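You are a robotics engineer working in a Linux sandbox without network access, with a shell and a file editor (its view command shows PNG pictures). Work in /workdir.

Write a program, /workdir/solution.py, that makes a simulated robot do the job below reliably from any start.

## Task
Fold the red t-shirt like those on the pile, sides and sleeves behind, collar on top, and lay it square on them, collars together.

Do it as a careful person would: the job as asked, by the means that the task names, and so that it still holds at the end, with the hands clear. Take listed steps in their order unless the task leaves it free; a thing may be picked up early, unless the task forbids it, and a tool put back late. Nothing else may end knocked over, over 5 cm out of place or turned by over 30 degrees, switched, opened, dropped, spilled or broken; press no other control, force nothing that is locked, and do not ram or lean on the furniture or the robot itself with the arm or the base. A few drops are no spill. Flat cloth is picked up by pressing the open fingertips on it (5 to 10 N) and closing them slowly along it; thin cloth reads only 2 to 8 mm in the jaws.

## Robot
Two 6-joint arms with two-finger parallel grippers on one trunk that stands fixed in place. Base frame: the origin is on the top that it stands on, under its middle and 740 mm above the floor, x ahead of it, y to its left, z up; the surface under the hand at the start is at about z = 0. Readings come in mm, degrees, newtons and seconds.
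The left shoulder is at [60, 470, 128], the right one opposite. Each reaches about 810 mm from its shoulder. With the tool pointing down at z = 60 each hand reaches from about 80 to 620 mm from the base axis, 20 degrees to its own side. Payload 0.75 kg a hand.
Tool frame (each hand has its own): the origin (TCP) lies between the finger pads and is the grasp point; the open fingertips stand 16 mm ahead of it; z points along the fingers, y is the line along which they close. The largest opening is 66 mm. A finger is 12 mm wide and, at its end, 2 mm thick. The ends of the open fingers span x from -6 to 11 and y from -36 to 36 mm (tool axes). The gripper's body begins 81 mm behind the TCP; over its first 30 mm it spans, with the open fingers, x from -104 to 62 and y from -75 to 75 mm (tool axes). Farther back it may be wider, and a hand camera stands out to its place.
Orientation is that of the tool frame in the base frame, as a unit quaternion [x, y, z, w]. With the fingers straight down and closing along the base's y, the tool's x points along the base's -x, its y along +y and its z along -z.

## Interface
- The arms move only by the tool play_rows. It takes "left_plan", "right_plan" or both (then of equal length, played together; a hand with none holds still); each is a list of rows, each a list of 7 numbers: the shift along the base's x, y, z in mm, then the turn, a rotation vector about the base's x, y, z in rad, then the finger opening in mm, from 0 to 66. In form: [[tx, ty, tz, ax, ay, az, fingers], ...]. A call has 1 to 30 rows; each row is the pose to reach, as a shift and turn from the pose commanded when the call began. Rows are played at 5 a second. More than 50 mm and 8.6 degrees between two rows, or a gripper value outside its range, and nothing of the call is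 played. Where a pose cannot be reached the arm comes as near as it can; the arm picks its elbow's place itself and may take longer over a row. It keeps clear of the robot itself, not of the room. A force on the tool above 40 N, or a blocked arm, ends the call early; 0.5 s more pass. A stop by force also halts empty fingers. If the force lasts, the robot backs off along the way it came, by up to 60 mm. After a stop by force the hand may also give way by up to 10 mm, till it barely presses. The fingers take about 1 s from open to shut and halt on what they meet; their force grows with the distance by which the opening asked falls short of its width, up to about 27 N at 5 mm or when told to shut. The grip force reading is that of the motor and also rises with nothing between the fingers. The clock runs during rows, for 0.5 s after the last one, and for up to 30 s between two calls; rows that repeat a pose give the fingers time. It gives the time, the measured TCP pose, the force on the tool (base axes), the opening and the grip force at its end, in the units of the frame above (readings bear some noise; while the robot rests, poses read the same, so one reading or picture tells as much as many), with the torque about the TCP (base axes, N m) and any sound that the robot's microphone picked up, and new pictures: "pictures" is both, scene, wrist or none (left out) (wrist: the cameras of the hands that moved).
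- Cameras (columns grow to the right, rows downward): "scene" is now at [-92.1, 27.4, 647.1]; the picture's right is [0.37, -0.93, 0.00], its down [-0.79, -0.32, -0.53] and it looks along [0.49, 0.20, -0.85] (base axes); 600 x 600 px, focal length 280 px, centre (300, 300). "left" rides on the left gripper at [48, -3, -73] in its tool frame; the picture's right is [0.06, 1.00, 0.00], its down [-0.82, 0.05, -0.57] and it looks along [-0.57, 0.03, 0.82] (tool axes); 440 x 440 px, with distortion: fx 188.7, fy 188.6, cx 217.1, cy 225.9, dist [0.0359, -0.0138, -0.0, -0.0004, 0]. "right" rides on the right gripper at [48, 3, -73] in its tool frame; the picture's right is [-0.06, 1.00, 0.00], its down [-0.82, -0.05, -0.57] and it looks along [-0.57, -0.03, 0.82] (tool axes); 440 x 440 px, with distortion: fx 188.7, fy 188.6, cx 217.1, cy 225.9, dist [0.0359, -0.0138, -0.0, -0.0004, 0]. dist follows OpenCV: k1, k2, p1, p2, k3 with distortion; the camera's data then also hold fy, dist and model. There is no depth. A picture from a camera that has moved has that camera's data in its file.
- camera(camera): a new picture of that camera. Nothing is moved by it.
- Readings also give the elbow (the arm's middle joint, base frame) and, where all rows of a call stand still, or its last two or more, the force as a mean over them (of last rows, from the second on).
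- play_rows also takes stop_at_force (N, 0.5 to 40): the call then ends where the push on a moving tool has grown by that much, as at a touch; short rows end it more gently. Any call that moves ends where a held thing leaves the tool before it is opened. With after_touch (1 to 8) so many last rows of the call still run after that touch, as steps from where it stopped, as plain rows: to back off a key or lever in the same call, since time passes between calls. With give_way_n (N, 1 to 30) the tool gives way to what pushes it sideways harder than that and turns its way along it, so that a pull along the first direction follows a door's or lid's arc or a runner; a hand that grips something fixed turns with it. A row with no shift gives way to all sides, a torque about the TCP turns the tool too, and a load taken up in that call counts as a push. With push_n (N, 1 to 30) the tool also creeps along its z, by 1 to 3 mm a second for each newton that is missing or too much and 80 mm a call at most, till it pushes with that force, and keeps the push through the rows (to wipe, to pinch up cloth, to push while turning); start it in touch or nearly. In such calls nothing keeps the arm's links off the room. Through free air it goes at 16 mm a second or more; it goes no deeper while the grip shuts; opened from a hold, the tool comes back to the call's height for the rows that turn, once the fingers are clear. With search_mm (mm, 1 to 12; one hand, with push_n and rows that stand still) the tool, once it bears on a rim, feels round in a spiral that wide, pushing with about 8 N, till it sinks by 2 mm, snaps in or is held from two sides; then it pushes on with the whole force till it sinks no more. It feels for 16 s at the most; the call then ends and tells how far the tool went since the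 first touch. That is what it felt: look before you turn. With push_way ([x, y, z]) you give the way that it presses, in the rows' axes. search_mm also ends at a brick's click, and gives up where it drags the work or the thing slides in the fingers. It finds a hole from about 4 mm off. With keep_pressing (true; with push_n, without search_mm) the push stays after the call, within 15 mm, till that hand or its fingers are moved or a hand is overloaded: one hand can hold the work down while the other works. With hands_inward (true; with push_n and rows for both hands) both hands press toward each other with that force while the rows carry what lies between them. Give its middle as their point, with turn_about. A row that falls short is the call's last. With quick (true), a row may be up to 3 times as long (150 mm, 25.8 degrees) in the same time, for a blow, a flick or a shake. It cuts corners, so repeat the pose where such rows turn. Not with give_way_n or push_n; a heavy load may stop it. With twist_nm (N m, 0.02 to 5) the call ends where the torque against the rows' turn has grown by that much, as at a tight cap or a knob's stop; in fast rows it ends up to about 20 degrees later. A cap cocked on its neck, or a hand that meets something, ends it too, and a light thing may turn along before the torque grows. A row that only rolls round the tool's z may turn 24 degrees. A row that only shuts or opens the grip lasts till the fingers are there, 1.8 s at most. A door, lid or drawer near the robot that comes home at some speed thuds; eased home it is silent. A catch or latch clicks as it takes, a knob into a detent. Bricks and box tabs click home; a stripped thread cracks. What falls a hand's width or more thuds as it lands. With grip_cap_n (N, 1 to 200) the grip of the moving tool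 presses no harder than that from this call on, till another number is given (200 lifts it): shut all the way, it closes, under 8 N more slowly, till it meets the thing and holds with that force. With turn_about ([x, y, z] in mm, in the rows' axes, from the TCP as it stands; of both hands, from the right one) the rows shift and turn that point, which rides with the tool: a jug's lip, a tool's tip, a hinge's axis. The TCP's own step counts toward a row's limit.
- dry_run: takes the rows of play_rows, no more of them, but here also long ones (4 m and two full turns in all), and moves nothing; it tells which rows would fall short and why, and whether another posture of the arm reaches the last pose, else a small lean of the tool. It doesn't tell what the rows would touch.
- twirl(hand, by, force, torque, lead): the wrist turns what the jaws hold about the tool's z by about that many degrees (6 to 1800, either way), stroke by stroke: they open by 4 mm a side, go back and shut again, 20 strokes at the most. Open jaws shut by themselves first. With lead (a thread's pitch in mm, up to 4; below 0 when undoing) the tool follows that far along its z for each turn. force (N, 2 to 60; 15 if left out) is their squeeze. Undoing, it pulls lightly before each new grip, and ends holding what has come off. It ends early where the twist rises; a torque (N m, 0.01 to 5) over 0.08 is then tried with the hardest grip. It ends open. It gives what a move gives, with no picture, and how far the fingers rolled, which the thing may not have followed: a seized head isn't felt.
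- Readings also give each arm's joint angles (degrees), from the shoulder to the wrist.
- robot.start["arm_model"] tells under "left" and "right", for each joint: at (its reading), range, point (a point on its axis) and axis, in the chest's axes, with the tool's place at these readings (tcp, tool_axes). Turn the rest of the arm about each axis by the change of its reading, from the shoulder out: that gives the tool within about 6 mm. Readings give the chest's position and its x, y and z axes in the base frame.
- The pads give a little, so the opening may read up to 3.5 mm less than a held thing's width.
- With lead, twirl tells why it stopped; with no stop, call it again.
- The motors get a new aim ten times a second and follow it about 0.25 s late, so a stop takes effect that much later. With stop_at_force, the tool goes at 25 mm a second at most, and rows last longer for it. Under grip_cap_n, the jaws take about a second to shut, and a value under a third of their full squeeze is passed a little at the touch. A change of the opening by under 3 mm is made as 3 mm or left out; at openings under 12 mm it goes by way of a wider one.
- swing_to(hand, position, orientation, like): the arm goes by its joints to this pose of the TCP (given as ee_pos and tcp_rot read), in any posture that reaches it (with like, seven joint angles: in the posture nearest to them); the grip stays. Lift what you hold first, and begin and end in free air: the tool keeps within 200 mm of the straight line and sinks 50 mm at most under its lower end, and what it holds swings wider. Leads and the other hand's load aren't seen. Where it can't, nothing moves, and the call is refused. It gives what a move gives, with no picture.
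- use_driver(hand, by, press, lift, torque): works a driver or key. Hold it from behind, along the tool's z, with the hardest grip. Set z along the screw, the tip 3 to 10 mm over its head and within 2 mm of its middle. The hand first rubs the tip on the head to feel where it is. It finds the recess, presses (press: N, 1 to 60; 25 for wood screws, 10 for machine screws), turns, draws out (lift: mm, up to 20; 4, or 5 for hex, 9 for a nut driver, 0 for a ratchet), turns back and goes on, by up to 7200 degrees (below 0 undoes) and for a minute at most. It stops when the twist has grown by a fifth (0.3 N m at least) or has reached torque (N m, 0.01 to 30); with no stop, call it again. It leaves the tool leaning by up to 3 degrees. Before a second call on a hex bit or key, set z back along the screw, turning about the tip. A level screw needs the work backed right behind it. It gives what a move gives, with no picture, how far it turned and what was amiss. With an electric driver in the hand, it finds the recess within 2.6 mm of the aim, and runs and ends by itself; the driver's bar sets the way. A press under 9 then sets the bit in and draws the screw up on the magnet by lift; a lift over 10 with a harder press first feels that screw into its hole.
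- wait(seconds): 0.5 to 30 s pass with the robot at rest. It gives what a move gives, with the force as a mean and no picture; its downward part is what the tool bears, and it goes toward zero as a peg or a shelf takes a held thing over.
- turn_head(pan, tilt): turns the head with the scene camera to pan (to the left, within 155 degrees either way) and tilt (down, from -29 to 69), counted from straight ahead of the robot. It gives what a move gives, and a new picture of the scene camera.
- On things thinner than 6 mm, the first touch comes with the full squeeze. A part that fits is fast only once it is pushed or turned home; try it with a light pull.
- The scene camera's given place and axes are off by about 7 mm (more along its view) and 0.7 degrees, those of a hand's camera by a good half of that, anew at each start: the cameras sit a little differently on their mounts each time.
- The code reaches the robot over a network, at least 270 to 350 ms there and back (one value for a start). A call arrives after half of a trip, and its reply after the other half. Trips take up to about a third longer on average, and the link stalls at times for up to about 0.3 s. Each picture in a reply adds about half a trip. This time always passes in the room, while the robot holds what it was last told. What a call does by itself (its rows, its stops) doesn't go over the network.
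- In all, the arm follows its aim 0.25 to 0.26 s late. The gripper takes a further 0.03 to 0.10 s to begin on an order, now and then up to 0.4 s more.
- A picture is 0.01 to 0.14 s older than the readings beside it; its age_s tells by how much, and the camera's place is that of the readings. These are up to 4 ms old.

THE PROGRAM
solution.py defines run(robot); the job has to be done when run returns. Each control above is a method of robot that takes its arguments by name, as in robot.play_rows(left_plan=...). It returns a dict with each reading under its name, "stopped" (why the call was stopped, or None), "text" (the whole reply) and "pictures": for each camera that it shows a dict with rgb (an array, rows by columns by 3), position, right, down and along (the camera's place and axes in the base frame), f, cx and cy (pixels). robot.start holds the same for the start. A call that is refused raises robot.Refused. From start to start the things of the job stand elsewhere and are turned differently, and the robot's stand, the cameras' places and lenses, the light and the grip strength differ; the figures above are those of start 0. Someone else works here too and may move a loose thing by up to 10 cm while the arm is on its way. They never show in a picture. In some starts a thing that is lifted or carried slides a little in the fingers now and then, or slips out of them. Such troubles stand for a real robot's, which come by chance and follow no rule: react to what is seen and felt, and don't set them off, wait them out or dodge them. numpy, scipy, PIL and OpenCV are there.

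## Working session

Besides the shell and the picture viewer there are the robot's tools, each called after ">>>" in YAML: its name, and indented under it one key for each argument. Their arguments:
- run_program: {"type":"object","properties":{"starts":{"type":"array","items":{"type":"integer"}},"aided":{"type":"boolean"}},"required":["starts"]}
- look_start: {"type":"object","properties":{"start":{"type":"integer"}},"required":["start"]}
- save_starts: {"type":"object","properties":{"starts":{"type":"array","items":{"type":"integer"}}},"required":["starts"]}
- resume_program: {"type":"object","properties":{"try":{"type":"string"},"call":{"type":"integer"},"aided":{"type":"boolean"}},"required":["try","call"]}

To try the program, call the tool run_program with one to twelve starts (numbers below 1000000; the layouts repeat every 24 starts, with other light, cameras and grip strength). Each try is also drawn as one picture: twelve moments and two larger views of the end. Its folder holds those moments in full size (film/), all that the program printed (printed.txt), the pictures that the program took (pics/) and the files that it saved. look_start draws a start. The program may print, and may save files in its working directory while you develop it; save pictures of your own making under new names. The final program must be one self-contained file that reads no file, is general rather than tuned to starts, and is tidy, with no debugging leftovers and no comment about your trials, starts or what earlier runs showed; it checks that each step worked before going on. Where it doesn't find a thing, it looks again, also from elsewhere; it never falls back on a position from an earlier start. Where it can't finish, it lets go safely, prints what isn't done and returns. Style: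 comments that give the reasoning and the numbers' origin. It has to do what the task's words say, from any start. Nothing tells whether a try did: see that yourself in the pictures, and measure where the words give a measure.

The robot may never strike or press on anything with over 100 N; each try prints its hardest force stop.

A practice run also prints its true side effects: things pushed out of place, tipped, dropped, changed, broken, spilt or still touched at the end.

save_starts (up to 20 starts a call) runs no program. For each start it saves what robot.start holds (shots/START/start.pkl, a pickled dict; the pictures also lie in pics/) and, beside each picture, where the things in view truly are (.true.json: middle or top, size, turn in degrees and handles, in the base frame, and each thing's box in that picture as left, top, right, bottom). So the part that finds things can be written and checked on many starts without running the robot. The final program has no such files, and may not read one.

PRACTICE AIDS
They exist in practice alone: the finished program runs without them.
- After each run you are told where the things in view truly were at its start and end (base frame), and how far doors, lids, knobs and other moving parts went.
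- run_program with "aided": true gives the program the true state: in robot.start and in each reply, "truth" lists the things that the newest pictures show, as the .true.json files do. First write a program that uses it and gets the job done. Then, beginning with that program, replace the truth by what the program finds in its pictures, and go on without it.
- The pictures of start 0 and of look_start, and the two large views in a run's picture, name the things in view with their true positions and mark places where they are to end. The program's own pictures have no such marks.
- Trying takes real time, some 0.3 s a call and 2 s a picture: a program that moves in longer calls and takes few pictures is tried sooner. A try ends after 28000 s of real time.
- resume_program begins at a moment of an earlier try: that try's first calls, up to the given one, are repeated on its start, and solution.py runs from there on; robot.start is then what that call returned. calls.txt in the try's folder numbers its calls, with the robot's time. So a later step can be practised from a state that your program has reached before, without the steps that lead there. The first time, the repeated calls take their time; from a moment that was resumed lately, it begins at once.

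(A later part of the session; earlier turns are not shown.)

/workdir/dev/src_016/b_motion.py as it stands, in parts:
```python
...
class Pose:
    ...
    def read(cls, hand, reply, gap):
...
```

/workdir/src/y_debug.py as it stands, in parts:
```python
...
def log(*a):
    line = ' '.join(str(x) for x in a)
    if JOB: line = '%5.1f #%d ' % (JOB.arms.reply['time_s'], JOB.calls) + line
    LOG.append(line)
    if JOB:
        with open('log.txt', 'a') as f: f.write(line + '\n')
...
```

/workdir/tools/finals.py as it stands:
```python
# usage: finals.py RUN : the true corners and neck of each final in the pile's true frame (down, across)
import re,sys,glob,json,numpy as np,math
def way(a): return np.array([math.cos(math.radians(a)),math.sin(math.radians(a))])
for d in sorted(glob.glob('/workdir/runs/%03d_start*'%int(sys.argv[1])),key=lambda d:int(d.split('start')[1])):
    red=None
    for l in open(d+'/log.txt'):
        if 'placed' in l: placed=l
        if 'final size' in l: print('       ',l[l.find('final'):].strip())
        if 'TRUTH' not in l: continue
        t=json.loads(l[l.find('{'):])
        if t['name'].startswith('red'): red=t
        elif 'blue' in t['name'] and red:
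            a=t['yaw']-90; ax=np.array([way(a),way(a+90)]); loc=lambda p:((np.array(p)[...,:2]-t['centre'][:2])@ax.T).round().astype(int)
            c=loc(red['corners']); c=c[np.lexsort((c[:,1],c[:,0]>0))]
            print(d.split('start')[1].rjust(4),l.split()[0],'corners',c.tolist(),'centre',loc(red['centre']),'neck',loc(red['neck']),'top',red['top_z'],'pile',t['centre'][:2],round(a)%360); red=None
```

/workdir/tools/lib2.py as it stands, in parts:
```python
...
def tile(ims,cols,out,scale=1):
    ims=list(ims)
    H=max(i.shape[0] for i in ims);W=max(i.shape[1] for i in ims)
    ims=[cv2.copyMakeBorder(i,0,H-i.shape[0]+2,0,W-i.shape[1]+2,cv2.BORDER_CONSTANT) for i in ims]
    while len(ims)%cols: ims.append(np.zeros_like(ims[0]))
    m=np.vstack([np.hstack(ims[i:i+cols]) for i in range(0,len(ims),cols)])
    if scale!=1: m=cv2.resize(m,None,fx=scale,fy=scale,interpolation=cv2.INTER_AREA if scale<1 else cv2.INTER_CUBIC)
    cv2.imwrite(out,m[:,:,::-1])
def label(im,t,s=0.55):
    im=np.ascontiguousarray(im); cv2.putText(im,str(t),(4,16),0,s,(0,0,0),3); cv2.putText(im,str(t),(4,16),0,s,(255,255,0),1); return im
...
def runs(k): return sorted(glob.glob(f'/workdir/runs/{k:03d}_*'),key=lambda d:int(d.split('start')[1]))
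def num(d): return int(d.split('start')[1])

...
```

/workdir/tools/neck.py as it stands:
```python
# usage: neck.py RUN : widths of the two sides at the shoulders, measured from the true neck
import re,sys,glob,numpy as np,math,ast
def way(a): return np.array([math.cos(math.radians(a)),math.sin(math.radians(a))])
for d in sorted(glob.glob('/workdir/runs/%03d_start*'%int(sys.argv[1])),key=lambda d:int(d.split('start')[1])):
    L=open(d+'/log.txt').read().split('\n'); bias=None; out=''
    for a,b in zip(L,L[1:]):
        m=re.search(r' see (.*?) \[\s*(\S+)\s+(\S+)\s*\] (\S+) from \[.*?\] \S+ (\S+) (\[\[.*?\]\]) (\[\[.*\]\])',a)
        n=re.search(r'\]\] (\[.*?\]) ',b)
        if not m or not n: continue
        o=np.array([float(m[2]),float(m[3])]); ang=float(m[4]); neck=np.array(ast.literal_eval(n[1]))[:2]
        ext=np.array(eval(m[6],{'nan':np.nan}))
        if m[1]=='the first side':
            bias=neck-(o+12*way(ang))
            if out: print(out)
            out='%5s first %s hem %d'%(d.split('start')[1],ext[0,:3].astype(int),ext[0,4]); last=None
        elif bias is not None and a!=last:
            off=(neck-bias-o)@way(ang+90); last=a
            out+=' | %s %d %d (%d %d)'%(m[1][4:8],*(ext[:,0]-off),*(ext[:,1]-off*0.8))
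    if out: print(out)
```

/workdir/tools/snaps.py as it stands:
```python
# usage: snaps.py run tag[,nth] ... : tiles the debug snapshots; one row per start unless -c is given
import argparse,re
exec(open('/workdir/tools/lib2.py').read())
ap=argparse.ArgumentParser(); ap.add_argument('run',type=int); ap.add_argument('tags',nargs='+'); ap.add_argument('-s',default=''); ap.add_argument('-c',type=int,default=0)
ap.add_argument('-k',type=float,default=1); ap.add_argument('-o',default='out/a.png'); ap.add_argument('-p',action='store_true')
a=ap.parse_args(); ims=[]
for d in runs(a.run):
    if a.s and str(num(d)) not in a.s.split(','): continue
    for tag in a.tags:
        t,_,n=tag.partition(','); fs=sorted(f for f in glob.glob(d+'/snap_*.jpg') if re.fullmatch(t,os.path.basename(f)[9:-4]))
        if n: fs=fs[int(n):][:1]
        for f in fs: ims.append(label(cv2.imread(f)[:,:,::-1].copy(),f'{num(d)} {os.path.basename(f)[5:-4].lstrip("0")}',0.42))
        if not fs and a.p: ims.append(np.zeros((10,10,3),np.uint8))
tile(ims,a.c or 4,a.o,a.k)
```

>>> run_program:
  starts: [24,28,29,31,33,34,35,38,41,42,44,47]
  aided: true

```text
start 24: the program ran to its end; ended at 403 s after 117 calls; force stops 0; side effects: child tee is still touched; picture: runs/016_start24/film.png
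truly, at the start (base frame, mm): red t-shirt middle [222.0, 184.0, 32.0], its own corners (two of the hem, then the upper outer ends) [[177.0, 192.0, 2.0], [220.0, 171.0, 1.0], [262.0, 101.0, 1.0], [225.0, 293.0, 4.0]], the middle of its top edge [276.0, 205.0, 2.0], 21% lying open; softener bottle middle [600.0, -510.0, 125.0], turned -98.0 degrees; laundry soap middle [610.0, -400.0, 18.0], turned -78.0 degrees; plastic bowl middle [540.0, 650.0, 48.0], turned -90.0 degrees; folded blue t-shirt middle [255.0, -141.0, 31.0], turned -99.0 degrees; folded green t-shirt middle [252.0, -154.0, 10.0], turned -101.0 degrees
truly, at the end (base frame, mm): red t-shirt middle [330.0, 227.0, 8.0], its own corners (two of the hem, then the upper outer ends) [[321.0, 4.0, 11.0], [298.0, 11.0, 11.0], [409.0, 333.0, 12.0], [304.0, 321.0, 12.0]], the middle of its top edge [365.0, 420.0, 2.0], 48% lying open; folded blue t-shirt middle [255.0, -141.0, 31.0], turned -99.0 degrees; folded green t-shirt middle [252.0, -154.0, 10.0], turned -101.0 degrees; plastic bowl middle [540.0, 650.0, 48.0], turned -90.0 degrees
done 175.8 0; time

start 28: the program ran to its end; ended at 402 s after 113 calls; force stops 0; side effects: none; picture: runs/016_start28/film.png
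truly, at the start (base frame, mm): red t-shirt middle [93.0, 211.0, 32.0], its own corners (two of the hem, then the upper outer ends) [[48.0, 223.0, 2.0], [89.0, 197.0, 1.0], [125.0, 125.0, 1.0], [105.0, 319.0, 4.0]], the middle of its top edge [148.0, 227.0, 2.0], 21% lying open; softener bottle middle [500.0, -510.0, 125.0], turned -98.0 degrees; laundry soap middle [510.0, -400.0, 18.0], turned -78.0 degrees; folded blue t-shirt middle [79.0, -213.0, 31.0], turned -97.0 degrees
truly, at the end (base frame, mm): red t-shirt middle [290.0, 149.0, 5.0], its own corners (two of the hem, then the upper outer ends) [[446.0, -47.0, 2.0], [285.0, -70.0, 15.0], [277.0, 276.0, 6.0], [413.0, 271.0, 1.0]], the middle of its top edge [236.0, 339.0, 2.0], 73% lying open; plastic bowl middle [440.0, 650.0, 48.0], turned -90.0 degrees; softener bottle middle [500.0, -510.0, 125.0], turned -98.0 degrees; folded blue t-shirt middle [79.0, -213.0, 31.0], turned -97.0 degrees; folded green t-shirt middle [76.0, -228.0, 10.0], turned -100.0 degrees; laundry soap middle [510.0, -400.0, 18.0], turned -78.0 degrees
the first side did not come out right 86; the first side is folded askew 296; the first side is folded askew 398; time

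start 29: the program ran to its end; ended at 401 s after 118 calls; force stops 0; side effects: child tee is still touched; picture: runs/016_start29/film.png
truly, at the start (base frame, mm): red t-shirt middle [141.0, 243.0, 32.0], its own corners (two of the hem, then the upper outer ends) [[100.0, 264.0, 2.0], [135.0, 230.0, 1.0], [153.0, 151.0, 1.0], [177.0, 345.0, 4.0]], the middle of its top edge [198.0, 246.0, 2.0], 21% lying open; softener bottle middle [550.0, -460.0, 125.0], turned -98.0 degrees; laundry soap middle [560.0, -350.0, 18.0], turned -78.0 degrees
truly, at the end (base frame, mm): red t-shirt middle [339.0, -126.0, 173.0], its own corners (two of the hem, then the upper outer ends) [[355.0, -64.0, 87.0], [309.0, -150.0, 100.0], [376.0, -83.0, 106.0], [311.0, -170.0, 118.0]], the middle of its top edge [351.0, -135.0, 45.0], 9% lying open; folded blue t-shirt middle [234.0, -85.0, 31.0], turned -114.0 degrees; folded green t-shirt middle [228.0, -87.0, 10.0], turned -117.0 degrees; laundry soap middle [560.0, -350.0, 18.0], turned -78.0 degrees; softener bottle middle [550.0, -460.0, 125.0], turned -98.0 degrees
done 174.4 0; time

start 31: the program ran to its end; ended at 404 s after 121 calls; force stops 0; side effects: child tee is still touched; picture: runs/016_start31/film.png
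truly, at the start (base frame, mm): red t-shirt middle [105.0, 160.0, 32.0], its own corners (two of the hem, then the upper outer ends) [[58.0, 159.0, 2.0], [105.0, 145.0, 1.0], [158.0, 85.0, 1.0], [87.0, 267.0, 4.0]], the middle of its top edge [153.0, 189.0, 2.0], 21% lying open; softener bottle middle [550.0, -560.0, 125.0], turned -98.0 degrees; laundry soap middle [560.0, -450.0, 18.0], turned -78.0 degrees; plastic bowl middle [490.0, 600.0, 48.0], turned -90.0 degrees
truly, at the end (base frame, mm): red t-shirt middle [273.0, -15.0, 7.0], its own corners (two of the hem, then the upper outer ends) [[497.0, -10.0, 20.0], [488.0, -16.0, 15.0], [142.0, 46.0, 6.0], [179.0, -49.0, 24.0]], the middle of its top edge [77.0, -8.0, 2.0], 49% lying open; folded blue t-shirt middle [26.0, -252.0, 31.0], turned -87.0 degrees; folded green t-shirt middle [27.0, -259.0, 10.0], turned -89.0 degrees; laundry soap middle [560.0, -450.0, 18.0], turned -78.0 degrees
done 166.8 0; time

start 33: the program ran to its end; ended at 403 s after 119 calls; force stops 0; side effects: child tee is still touched; picture: runs/016_start33/film.png
truly, at the start (base frame, mm): red t-shirt middle [22.0, 209.0, 32.0], its own corners (two of the hem, then the upper outer ends) [[-20.0, 227.0, 2.0], [17.0, 196.0, 1.0], [41.0, 119.0, 1.0], [50.0, 314.0, 4.0]], the middle of its top edge [79.0, 216.0, 2.0], 21% lying open; softener bottle middle [500.0, -510.0, 125.0], turned -98.0 degrees; laundry soap middle [510.0, -400.0, 18.0], turned -78.0 degrees
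truly, at the end (base frame, mm): red t-shirt middle [493.0, 93.0, 328.0], its own corners (two of the hem, then the upper outer ends) [[478.0, -162.0, 312.0], [453.0, 20.0, 243.0], [474.0, 293.0, 398.0], [559.0, 71.0, 148.0]], the middle of its top edge [486.0, 113.0, 383.0], 19% lying open
done 169.8 0; the cloth is not where it was seen 198; the cloth is not where it was seen 274; time

start 34: the program ran to its end; ended at 402 s after 120 calls; force stops 0; side effects: child tee is still touched; picture: runs/016_start34/film.png
truly, at the start (base frame, mm): red t-shirt middle [144.0, 50.0, 32.0], its own corners (two of the hem, then the upper outer ends) [[98.0, 50.0, 2.0], [144.0, 36.0, 1.0], [198.0, -26.0, 1.0], [128.0, 157.0, 4.0]], the middle of its top edge [194.0, 79.0, 2.0], 21% lying open; softener bottle middle [550.0, -560.0, 125.0], turned -98.0 degrees; laundry soap middle [560.0, -450.0, 18.0], turned -78.0 degrees; folded blue t-shirt middle [70.0, -214.0, 31.0], turned -88.0 degrees
truly, at the end (base frame, mm): red t-shirt middle [291.0, 52.0, 8.0], its own corners (two of the hem, then the upper outer ends) [[496.0, -11.0, 26.0], [485.0, -27.0, 21.0], [205.0, 159.0, 14.0], [187.0, 44.0, 17.0]], the middle of its top edge [106.0, 120.0, 2.0], 46% lying open; laundry soap middle [560.0, -450.0, 18.0], turned -78.0 degrees; folded blue t-shirt middle [70.0, -214.0, 31.0], turned -88.0 degrees; folded green t-shirt middle [70.0, -222.0, 10.0], turned -91.0 degrees
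done 168.0 0; time

start 35: the program ran to its end; ended at 401 s after 112 calls; force stops 0; side effects: child tee is still touched; picture: runs/016_start35/film.png
truly, at the start (base frame, mm): red t-shirt middle [174.0, 90.0, 32.0], its own corners (two of the hem, then the upper outer ends) [[128.0, 86.0, 2.0], [176.0, 76.0, 1.0], [234.0, 20.0, 1.0], [148.0, 195.0, 4.0]], the middle of its top edge [220.0, 124.0, 2.0], 21% lying open; softener bottle middle [600.0, -510.0, 125.0], turned -98.0 degrees; laundry soap middle [610.0, -400.0, 18.0], turned -78.0 degrees; plastic bowl middle [540.0, 650.0, 48.0], turned -90.0 degrees; folded blue t-shirt middle [78.0, -225.0, 31.0], turned -87.0 degrees; folded green t-shirt middle [79.0, -232.0, 10.0], turned -90.0 degrees
truly, at the end (base frame, mm): red t-shirt middle [315.0, 177.0, 7.0], its own corners (two of the hem, then the upper outer ends) [[426.0, -51.0, 2.0], [294.0, -35.0, 6.0], [334.0, 316.0, 12.0], [521.0, 256.0, 2.0]], the middle of its top edge [289.0, 373.0, 2.0], 70% lying open; folded blue t-shirt middle [78.0, -225.0, 31.0], turned -87.0 degrees; folded green t-shirt middle [79.0, -232.0, 10.0], turned -90.0 degrees
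done 205.0 0; time

start 38: the program ran to its end; ended at 401 s after 117 calls; force stops 0; side effects: child tee is still touched; picture: runs/016_start38/film.png
truly, at the start (base frame, mm): red t-shirt middle [110.0, 143.0, 32.0], its own corners (two of the hem, then the upper outer ends) [[65.0, 133.0, 2.0], [113.0, 129.0, 1.0], [178.0, 81.0, 1.0], [71.0, 244.0, 4.0]], the middle of its top edge [152.0, 182.0, 2.0], 21% lying open; softener bottle middle [550.0, -460.0, 125.0], turned -98.0 degrees; laundry soap middle [560.0, -350.0, 18.0], turned -78.0 degrees; folded blue t-shirt middle [185.0, -183.0, 31.0], turned -67.0 degrees; folded green t-shirt middle [187.0, -191.0, 10.0], turned -70.0 degrees; plastic bowl middle [490.0, 700.0, 48.0], turned -90.0 degrees
truly, at the end (base frame, mm): red t-shirt middle [327.0, 196.0, 5.0], its own corners (two of the hem, then the upper outer ends) [[358.0, -39.0, 3.0], [260.0, 4.0, 16.0], [380.0, 317.0, 13.0], [496.0, 198.0, 1.0]], the middle of its top edge [360.0, 390.0, 2.0], 69% lying open; folded blue t-shirt middle [185.0, -183.0, 31.0], turned -67.0 degrees; folded green t-shirt middle [187.0, -191.0, 10.0], turned -70.0 degrees; laundry soap middle [560.0, -350.0, 18.0], turned -78.0 degrees
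done 173.3 0; time

start 41: the program ran to its end; ended at 407 s after 117 calls; force stops 0; side effects: child tee is still touched; picture: runs/016_start41/film.png
truly, at the start (base frame, mm): red t-shirt middle [243.0, 183.0, 32.0], its own corners (two of the hem, then the upper outer ends) [[199.0, 169.0, 2.0], [248.0, 169.0, 1.0], [316.0, 126.0, 1.0], [197.0, 281.0, 4.0]], the middle of its top edge [282.0, 225.0, 2.0], 21% lying open; softener bottle middle [600.0, -510.0, 125.0], turned -98.0 degrees; laundry soap middle [610.0, -400.0, 18.0], turned -78.0 degrees; folded blue t-shirt middle [243.0, -93.0, 31.0], turned -113.0 degrees; folded green t-shirt middle [237.0, -95.0, 10.0], turned -115.0 degrees
truly, at the end (base frame, mm): red t-shirt middle [290.0, 96.0, 19.0], its own corners (two of the hem, then the upper outer ends) [[325.0, 25.0, 2.0], [229.0, -112.0, 43.0], [510.0, 39.0, 9.0], [185.0, 328.0, 3.0]], the middle of its top edge [398.0, 236.0, 2.0], 66% lying open; folded blue t-shirt middle [243.0, -93.0, 31.0], turned -113.0 degrees; folded green t-shirt middle [237.0, -95.0, 10.0], turned -115.0 degrees
done 190.1 0; the collar did not come to lie open 302; time

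start 42: the program ran to its end; ended at 401 s after 115 calls; force stops 0; side effects: child tee is still touched; picture: runs/016_start42/film.png
truly, at the start (base frame, mm): red t-shirt middle [92.0, 149.0, 32.0], its own corners (two of the hem, then the upper outer ends) [[47.0, 157.0, 2.0], [90.0, 135.0, 1.0], [131.0, 65.0, 1.0], [95.0, 257.0, 4.0]], the middle of its top edge [146.0, 169.0, 2.0], 21% lying open; softener bottle middle [550.0, -560.0, 125.0], turned -98.0 degrees; laundry soap middle [560.0, -450.0, 18.0], turned -78.0 degrees; plastic bowl middle [490.0, 600.0, 48.0], turned -90.0 degrees; folded blue t-shirt middle [138.0, -198.0, 31.0], turned -68.0 degrees; folded green t-shirt middle [140.0, -206.0, 10.0], turned -71.0 degrees
truly, at the end (base frame, mm): red t-shirt middle [334.0, 165.0, 6.0], its own corners (two of the hem, then the upper outer ends) [[447.0, -60.0, 2.0], [297.0, -51.0, 13.0], [368.0, 290.0, 13.0], [537.0, 257.0, 1.0]], the middle of its top edge [298.0, 357.0, 2.0], 70% lying open; folded blue t-shirt middle [138.0, -198.0, 31.0], turned -68.0 degrees; folded green t-shirt middle [140.0, -206.0, 10.0], turned -71.0 degrees; plastic bowl middle [490.0, 600.0, 48.0], turned -90.0 degrees
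done 168.9 0; time

start 44: the program ran to its end; ended at 403 s after 108 calls; force stops 0; side effects: child tee is still touched; picture: runs/016_start44/film.png
truly, at the start (base frame, mm): red t-shirt middle [12.0, 156.0, 32.0], its own corners (two of the hem, then the upper outer ends) [[-34.0, 153.0, 2.0], [13.0, 142.0, 1.0], [71.0, 85.0, 1.0], [-12.0, 262.0, 4.0]], the middle of its top edge [59.0, 189.0, 2.0], 21% lying open; softener bottle middle [450.0, -560.0, 125.0], turned -98.0 degrees; laundry soap middle [460.0, -450.0, 18.0], turned -78.0 degrees; plastic bowl middle [390.0, 600.0, 48.0], turned -90.0 degrees
truly, at the end (base frame, mm): red t-shirt middle [-17.0, -239.0, 55.0], its own corners (two of the hem, then the upper outer ends) [[71.0, -216.0, 45.0], [40.0, -309.0, 48.0], [69.0, -219.0, 57.0], [5.0, -285.0, 56.0]], the middle of its top edge [91.0, -273.0, 43.0], 26% lying open; folded blue t-shirt middle [0.0, -233.0, 31.0], turned -109.0 degrees; folded green t-shirt middle [-5.0, -239.0, 10.0], turned -112.0 degrees; softener bottle middle [450.0, -560.0, 125.0], turned -98.0 degrees; laundry soap middle [460.0, -450.0, 18.0], turned -78.0 degrees
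the collar did not come to lie open 95; the shirt does not lie square on the pile 386; time

start 47: the program ran to its end; ended at 402 s after 120 calls; force stops 0; side effects: child tee is still touched; picture: runs/016_start47/film.png
truly, at the start (base frame, mm): red t-shirt middle [85.0, 159.0, 32.0], its own corners (two of the hem, then the upper outer ends) [[39.0, 159.0, 2.0], [85.0, 145.0, 1.0], [138.0, 83.0, 1.0], [71.0, 266.0, 4.0]], the middle of its top edge [135.0, 187.0, 2.0], 21% lying open; softener bottle middle [550.0, -560.0, 125.0], turned -98.0 degrees; laundry soap middle [560.0, -450.0, 18.0], turned -78.0 degrees; folded blue t-shirt middle [104.0, -200.0, 31.0], turned -69.0 degrees; folded green t-shirt middle [107.0, -207.0, 10.0], turned -72.0 degrees
truly, at the end (base frame, mm): red t-shirt middle [299.0, 49.0, 8.0], its own corners (two of the hem, then the upper outer ends) [[512.0, 1.0, 25.0], [511.0, 4.0, 15.0], [187.0, 140.0, 12.0], [200.0, 49.0, 22.0]], the middle of its top edge [107.0, 92.0, 2.0], 47% lying open; laundry soap middle [560.0, -450.0, 18.0], turned -78.0 degrees; folded blue t-shirt middle [104.0, -200.0, 31.0], turned -69.0 degrees; folded green t-shirt middle [107.0, -207.0, 10.0], turned -72.0 degrees
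the second side did not come out right 153; time
```

```bash
cd /workdir; python3 tools/finals.py 16; grep -h 'sun aside' runs/016*/log.txt | tr '\n' ';'; echo; python3 tools/neck.py 16; grep -H 'ATTEMPT 0' runs/016*/log.txt | sed 's/.*start//; s/.log.*ATTEMPT//' | sort -n | tr '\n' ';'; grep -H 'PILE MOVED' runs/016*/log.txt | cut -c1-100; python3 - <<'EOF'
exec(open('/workdir/tools/lib2.py').read())
ims=[]
for d in runs(16):
    for f in sorted(glob.glob(d+'/snap_*_final.jpg')): ims.append(label(cv2.resize(cv2.imread(f)[:,:,::-1],None,fx=2,fy=2,interpolation=cv2.INTER_CUBIC),f'{num(d)}',0.5))
tile(ims,5,'out/a.png',1)
EOF
```

```text
  24 175.8 corners [[-112, -101], [-110, 91], [107, -89], [95, 75]] centre [ 3 -8] neck [-120   -7] top 77.0 pile [255.0, -141.0] 171
        final size [3. 3.] turn 2 off [[-2.0, -8.0, 1.0, -6.0], [-12.0, -9.0, -4.0, -1.0]] proud [1. 2. 3. 9.]
  29 174.4 corners [[-109, -97], [-112, 89], [111, -80], [112, 65]] centre [ 9 -5] neck [-119   -8] top 78.0 pile [234.0, -85.0] 156
        final size [8. 1.] turn 2 off [[-3.0, -10.0, 5.0, -2.0], [-6.0, -5.0, 2.0, 3.0]] proud [2. 2. 5. 8.]
  31 166.8 corners [[-86, -102], [-106, 91], [117, -71], [98, 76]] centre [14  1] neck [-105  -18] top 82.0 pile [26.0, -252.0] 184
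        final size [6. 8.] turn 7 off [[10.0, -14.0, 15.0, -9.0], [-13.0, -6.0, 16.0, 22.0]] proud [2. 4. 3. 6.]
  33 169.8 corners [[-107, -102], [-117, 85], [104, -76], [84, 73]] centre [ 0 -2] neck [-119  -23] top 78.0 pile [86.0, -187.0] 177
        final size [-10. -12.] turn 7 off [[8.0, -11.0, -3.0, -23.0], [-8.0, -21.0, 17.0, 3.0]] proud [ 4.  1.  2. 12.]
  34 168.0 corners [[-108, -101], [-112, 101], [109, -83], [85, 87]] centre [1 1] neck [-120  -26] top 80.0 pile [70.0, -214.0] 182
        final size [5. 6.] turn 6 off [[-2.0, -21.0, 2.0, -17.0], [-11.0, -6.0, 12.0, 17.0]] proud [ 4.  3.  2. 10.]
  35 205.0 corners [[-114, -77], [-113, 101], [104, -84], [88, 79]] centre [-4  2] neck [-123   -9] top 75.0 pile [78.0, -225.0] 183
        final size [4. 2.] turn 0 off [[-14.0, -15.0, -10.0, -11.0], [5.0, 7.0, 6.0, 8.0]] proud [5. 2. 3. 5.]
  38 173.3 corners [[-132, -60], [-102, 112], [96, -78], [105, 71]] centre [1 2] neck [-120    5] top 81.0 pile [185.0, -183.0] 203
        final size [-0. -2.] turn -5 off [[-18.0, -1.0, -19.0, -2.0], [9.0, 6.0, -11.0, -14.0]] proud [ 3. 14.  0.  6.]
  41 190.1 corners [[-97, -112], [-122, 92], [110, -80], [87, 88]] centre [ 4 -2] neck [-120  -26] top 78.0 pile [242.0, -93.0] 157
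        final size [-6.  5.] turn 6 off [[8.0, -12.0, 1.0, -19.0], [-14.0, -10.0, 9.0, 13.0]] proud [1. 3. 1. 7.]
  42 168.9 corners [[-113, -87], [-95, 98], [93, -77], [100, 65]] centre [5 1] neck [-118   -1] top 82.0 pile [138.0, -198.0] 202
        final size [ 1. -8.] turn 0 off [[-7.0, -8.0, -7.0, -8.0], [8.0, -0.0, 9.0, 1.0]] proud [ 4.  7.  4. 13.]
  44 386.2 corners [[-90, -76], [-98, 105], [107, -68], [102, 95]] centre [11 12] neck [-106   13] top 79.0 pile [0.0, -233.0] 161
        final size [ 5. 12.] turn 2 off [[-4.0, -11.0, 1.0, -5.0], [6.0, 18.0, 13.0, 25.0]] proud [3. 3. 1. 8.]
175.8 #55 sun aside 8;174.4 #54 sun aside -4;166.8 #55 sun aside -1;169.8 #55 sun aside -3;168.0 #55 sun aside -3;205.0 #62 sun aside 3;173.3 #55 sun aside 14;190.1 #60 sun aside -10;168.9 #55 sun aside -1;
   24 first [-70 -67 -66] hem -71 | seco -71 92 (-70 87) | seco -74 83 (-73 81) | half -76 79 (-78 80) | shir -101 88 (-95 78)
   24 first [-80 -79 -77] hem -74 | seco -83 90 (-81 88)
   28 first [ -26  -67 -103] hem -143
   28 first [ -91  -95 -100] hem -100
   28 first [-99 -99 -98] hem -99
   29 first [-82 -80 -76] hem -78 | seco -85 80 (-85 75) | seco -89 78 (-86 74) | half -94 77 (-90 79) | shir -83 96 (-82 95)
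   29 first [-79 -78 -76] hem -73 | seco -84 74 (-84 73) | seco -86 72 (-83 74) | half -91 79 (-89 82)
   31 first [-90 -83 -77] hem -72 | seco -94 86 (-89 80) | seco -103 76 (-91 73) | half -103 70 (-97 67) | shir -74 117 (-75 102)
   31 first [-85 -82 -79] hem -69 | seco -88 94 (-87 91)
   33 first [-70 -67 -69] hem -78 | seco -71 88 (-69 86) | seco -74 86 (-70 85) | half -81 81 (-78 84) | shir -86 92 (-83 76)
   34 first [-77 -71 -68] hem -60 | seco -80 95 (-76 87) | seco -82 88 (-77 82) | half -84 82 (-84 83) | shir -81 111 (-82 96)
   34 first [-71 -71 -70] hem -72 | seco -72 95 (-70 93) | seco -75 90 (-72 87)
   35 first [-79 -76 -72] hem -62 | seco -81 93 (-81 97) | seco -104 65 (-94 76) | half -103 67 (-97 73) | shir -73 113 (-74 100)
   38 first [-71 -68 -67] hem -62 | seco -76 70 (-75 69) | seco -97 52 (-88 55) | half -100 49 (-97 58) | shir -88 99 (-78 94)
   38 first [-81 -79 -74] hem -63
   41 first [-77 -77 -76] hem -77 | seco -76 94 (-75 90) | seco -94 78 (-87 78) | half -102 68 (-99 73) | shir -77 108 (-76 99)
   42 first [-79 -75 -69] hem -66 | seco -83 84 (-79 79) | seco -92 71 (-84 70) | half -95 68 (-86 71) | shir -77 103 (-75 83)
   44 first [-73 -71 -68] hem -70 | seco -77 96 (-73 93) | seco -77 93 (-75 90) | half -79 90 (-81 95) | shir -95 102 (-91 94)
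   47 first [-85 -80 -74] hem -68 | seco -89 81 (-84 80) | seco -88 78 (-83 79) | seco -88 81 (-83 82)
   47 first [-83 -73 -69] hem -66 | seco -86 99 (-78 96) | seco -90 91 (-79 87) | seco -89 90 (-80 88) | seco -91 88 (-83 86)
24 0 {'spot': [95, 15], 'back': 0, 'drag': 6};28 0 {'spot': [42, 0], 'back': 0, 'drag': 6};29 0 {'spot': [95, 15], 'back': 14, 'drag': 6};31 0 {'spot': [42, 0], 'back': 14, 'drag': 6};33 0 {'spot': [95, 15], 'back': 0, 'drag': 14};34 0 {'spot': [42, 0], 'back': 0, 'drag': 14};35 0 {'spot': [95, 15], 'back': 14, 'drag': 14};38 0 {'spot': [42, 0], 'back': 14, 'drag': 14};41 0 {'spot': [95, 15], 'back': 0, 'drag': 6};42 0 {'spot': [42, 0], 'back': 0, 'drag': 6};44 0 {'spot': [95, 15], 'back': 14, 'drag': 6};47 0 {'spot': [42, 0], 'back': 14, 'drag': 6};runs/016_start31/log.txt:166.8 #54 PILE MOVED [-2.  1.  2.] at end
```

View /workdir/out/a.png

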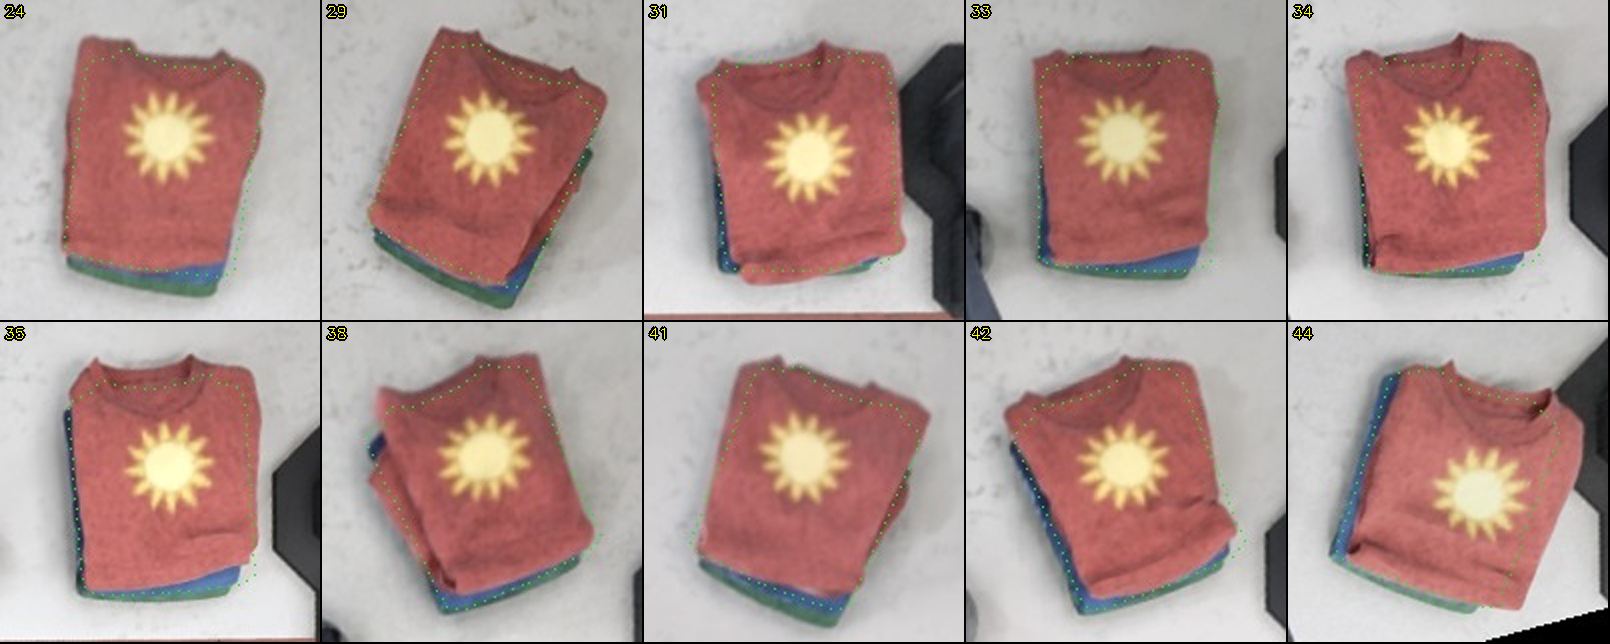

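```bash
cd /workdir; cat > tools/story.sh <<'EOF'
#!/bin/bash
for d in $(ls -d /workdir/runs/$1_start* | sort -t t -k4 -n); do echo "== ${d##*start}: $(grep -E 'ATTEMPT|tips|SETBACK| hem | top |WRONG|TANGLED|cuff|final size|stopped|no poses|REFUSED' $d/log.txt | sed -E 's/^ *([0-9]+)[0-9.]* #[0-9]+ ATTEMPT ([0-9]).*/\n  @\1 A\2/; s/^ *[0-9.]+ #[0-9]+ //; s/\[[^]]*\. [^]]*\] -?[0-9]+ //; s/final size.*/FINAL/; s/(tips [0-9]+).*/\1/; s/cuff \(array\([^)]*\), /cuff /; s/(stopped).*(left the tool|limit at [0-9]+ N).*/STOP \2/' | tr '\n' ';' | sed 's/;;/\n/g' | cut -c1-700)"; done
EOF
chmod +x tools/story.sh; tools/story.sh 016; python3 tools/snaps.py 16 'top|the_first_side|pinchl|pinchr|hem' -s 28 -c 8 -k 0.72
```

```text
== 24: ;  @3 A0;top -1 7.6;tips 424;hem 3.3;top 1 1.8;FINAL
  @175 A1;top -1 7.1;tips 329;tips 328;tips 432;hem 6.0;top 1 1.0;hem 2.5;top 1 2.0;WRONG WAY UP;tips 438;hem 5.9;top -1 0.8;hem 3.7;top 1 1.9;
== 28: ;  @3 A0;top 1 5.7;tips 460;hem 1.4;top 1 3.1;SETBACK the first side did not come out right
  @89 A1;top -1 3.1;tips 427;hem 6.1;top 1 2.9;hem 5.4;top -1 4.5;cuff (46, 194));hem 6.6;top -1 2.8;hem 2.5;top 1 4.1;top 1 2.7;WRONG WAY UP;tips 451;hem 5.9;top -1 0.9;hem 2.7;top 1 2.1;SETBACK the first side is folded askew
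  @300 A2;top 1 2.5;tips 434;hem 5.7;top -1 1.1;hem 1.7;top 1 1.9;SETBACK the first side is folded askew
  @401 A3;top 1 3.0;
== 29: ;  @3 A0;top 1 5.2;tips 422;hem 2.2;top 1 2.0;FINAL
  @174 A1;top 1 5.5;tips 196;tips 196;tips 346;tips 346;tips 413;hem 6.1;top -1 1.3;hem 3.1;top 1 2.4;
== 31: ;  @3 A0;top 1 6.8;tips 416;hem 1.9;top 1 2.0;FINAL
  @166 A1;top 1 3.9;tips 341;tips 341;tips 414;hem 5.9;top 1 1.3;hem 1.6;top 1 2.7;WRONG WAY UP;tips 420;hem 6.0;top -1 2.3;hem 2.2;top 1 4.6;top 1 1.5;
== 33: ;  @3 A0;top 1 5.8;tips 431;hem 3.8;top 1 1.9;FINAL
  @169 A1;top 1 5.8;tips 170;tips 168;SETBACK the cloth is not where it was seen
  @202 A2;top 1 5.5;tips 409;hem 6.0;top -1 3.6;cuff (82, 64));hem 6.7;top -1 4.2;cuff (116, 194));hem 2.5;SETBACK the cloth is not where it was seen
  @278 A3;top -1 4.3;tips 391;hem 6.2;top -1 2.8;hem 4.2;top -1 4.9;cuff (194, 194));TANGLED;tips 423;hem 6.1;top -1 3.1;cuff (120, 86));hem 3.7;
== 34: ;  @3 A0;top -1 7.5;tips 399;hem 1.8;top 1 1.1;FINAL
  @168 A1;top 1 5.0;tips 185;tips 185;tips 424;hem 1.3;top 1 1.8;WRONG WAY UP;tips 460;hem 6.0;top -1 1.0;hem 2.0;top 1 2.4;
== 35: ;  @3 A0;top -1 7.5;tips 406;hem 5.5;top -1 2.0;hem 2.5;top 1 4.6;top 1 3.6;FINAL
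  @205 A1;top 1 4.9;tips 193;tips 193;tips 441;hem 6.0;top 1 2.4;hem 1.5;top 1 2.0;WRONG WAY UP;tips 414;hem 5.4;top -1 2.5;hem 3.4;top 1 1.2;
== 38: ;  @3 A0;top 1 7.3;tips 413;hem 2.2;top 1 1.6;FINAL
  @173 A1;top -1 6.6;tips 368;tips 368;tips 417;hem 5.9;top 1 2.1;hem 2.7;top 1 2.6;WRONG WAY UP;tips 435;hem 5.6;top -1 2.3;hem 2.4;top 1 1.2;
== 41: ;  @3 A0;top 1 7.2;tips 426;hem 2.4;top 1 1.8;FINAL
  @190 A1;top 1 6.7;tips 168;tips 167;tips 404;hem 6.1;top -1 1.0;hem 1.4;top 1 5.0;top 1 4.9;top 1 4.6;SETBACK the collar did not come to lie open
  @306 A2;top 1 4.4;tips 445;hem 6.4;top -1 3.0;cuff (110, 46));hem 1.4;top 1 1.4;
== 42: ;  @3 A0;top 1 6.6;tips 407;hem 2.2;top 1 1.7;FINAL
  @168 A1;top -1 6.7;tips 358;tips 357;tips 417;hem 6.3;top -1 3.1;cuff (24, 62));hem 4.6;top 1 5.3;cuff (194, 194));TANGLED;tips 410;hem 1.2;top 1 4.2;top 1 2.7;WRONG WAY UP;tips 414;hem 6.0;top -1 2.2;hem 1.1;top 1 1.3;
== 44: ;  @3 A0;top 1 6.2;tips 427;hem 5.2;top -1 1.8;hem 1.7;top 1 4.6;top 1 4.6;top 1 4.5;SETBACK the collar did not come to lie open
  @100 A1;top -1 5.8;tips 444;hem 6.1;top -1 1.4;hem 3.3;top 1 1.6;WRONG WAY UP;tips 437;hem 5.7;top -1 1.6;hem 1.9;top 1 1.7;FINAL;SETBACK the shirt does not lie square on the pile
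  @390 A2;top 1 4.2;
== 47: ;  @3 A0;top 1 6.9;tips 434;hem 2.3;top 1 1.4;SETBACK in step the cloth slipped out;SETBACK the second side did not come out right
  @156 A1;top -1 7.1;tips 159;tips 157;tips 264;tips 264;tips 413;hem 1.8;top 1 1.8;SETBACK in step the fingers shut on nothing;SETBACK in step the fingers shut on nothing;
```

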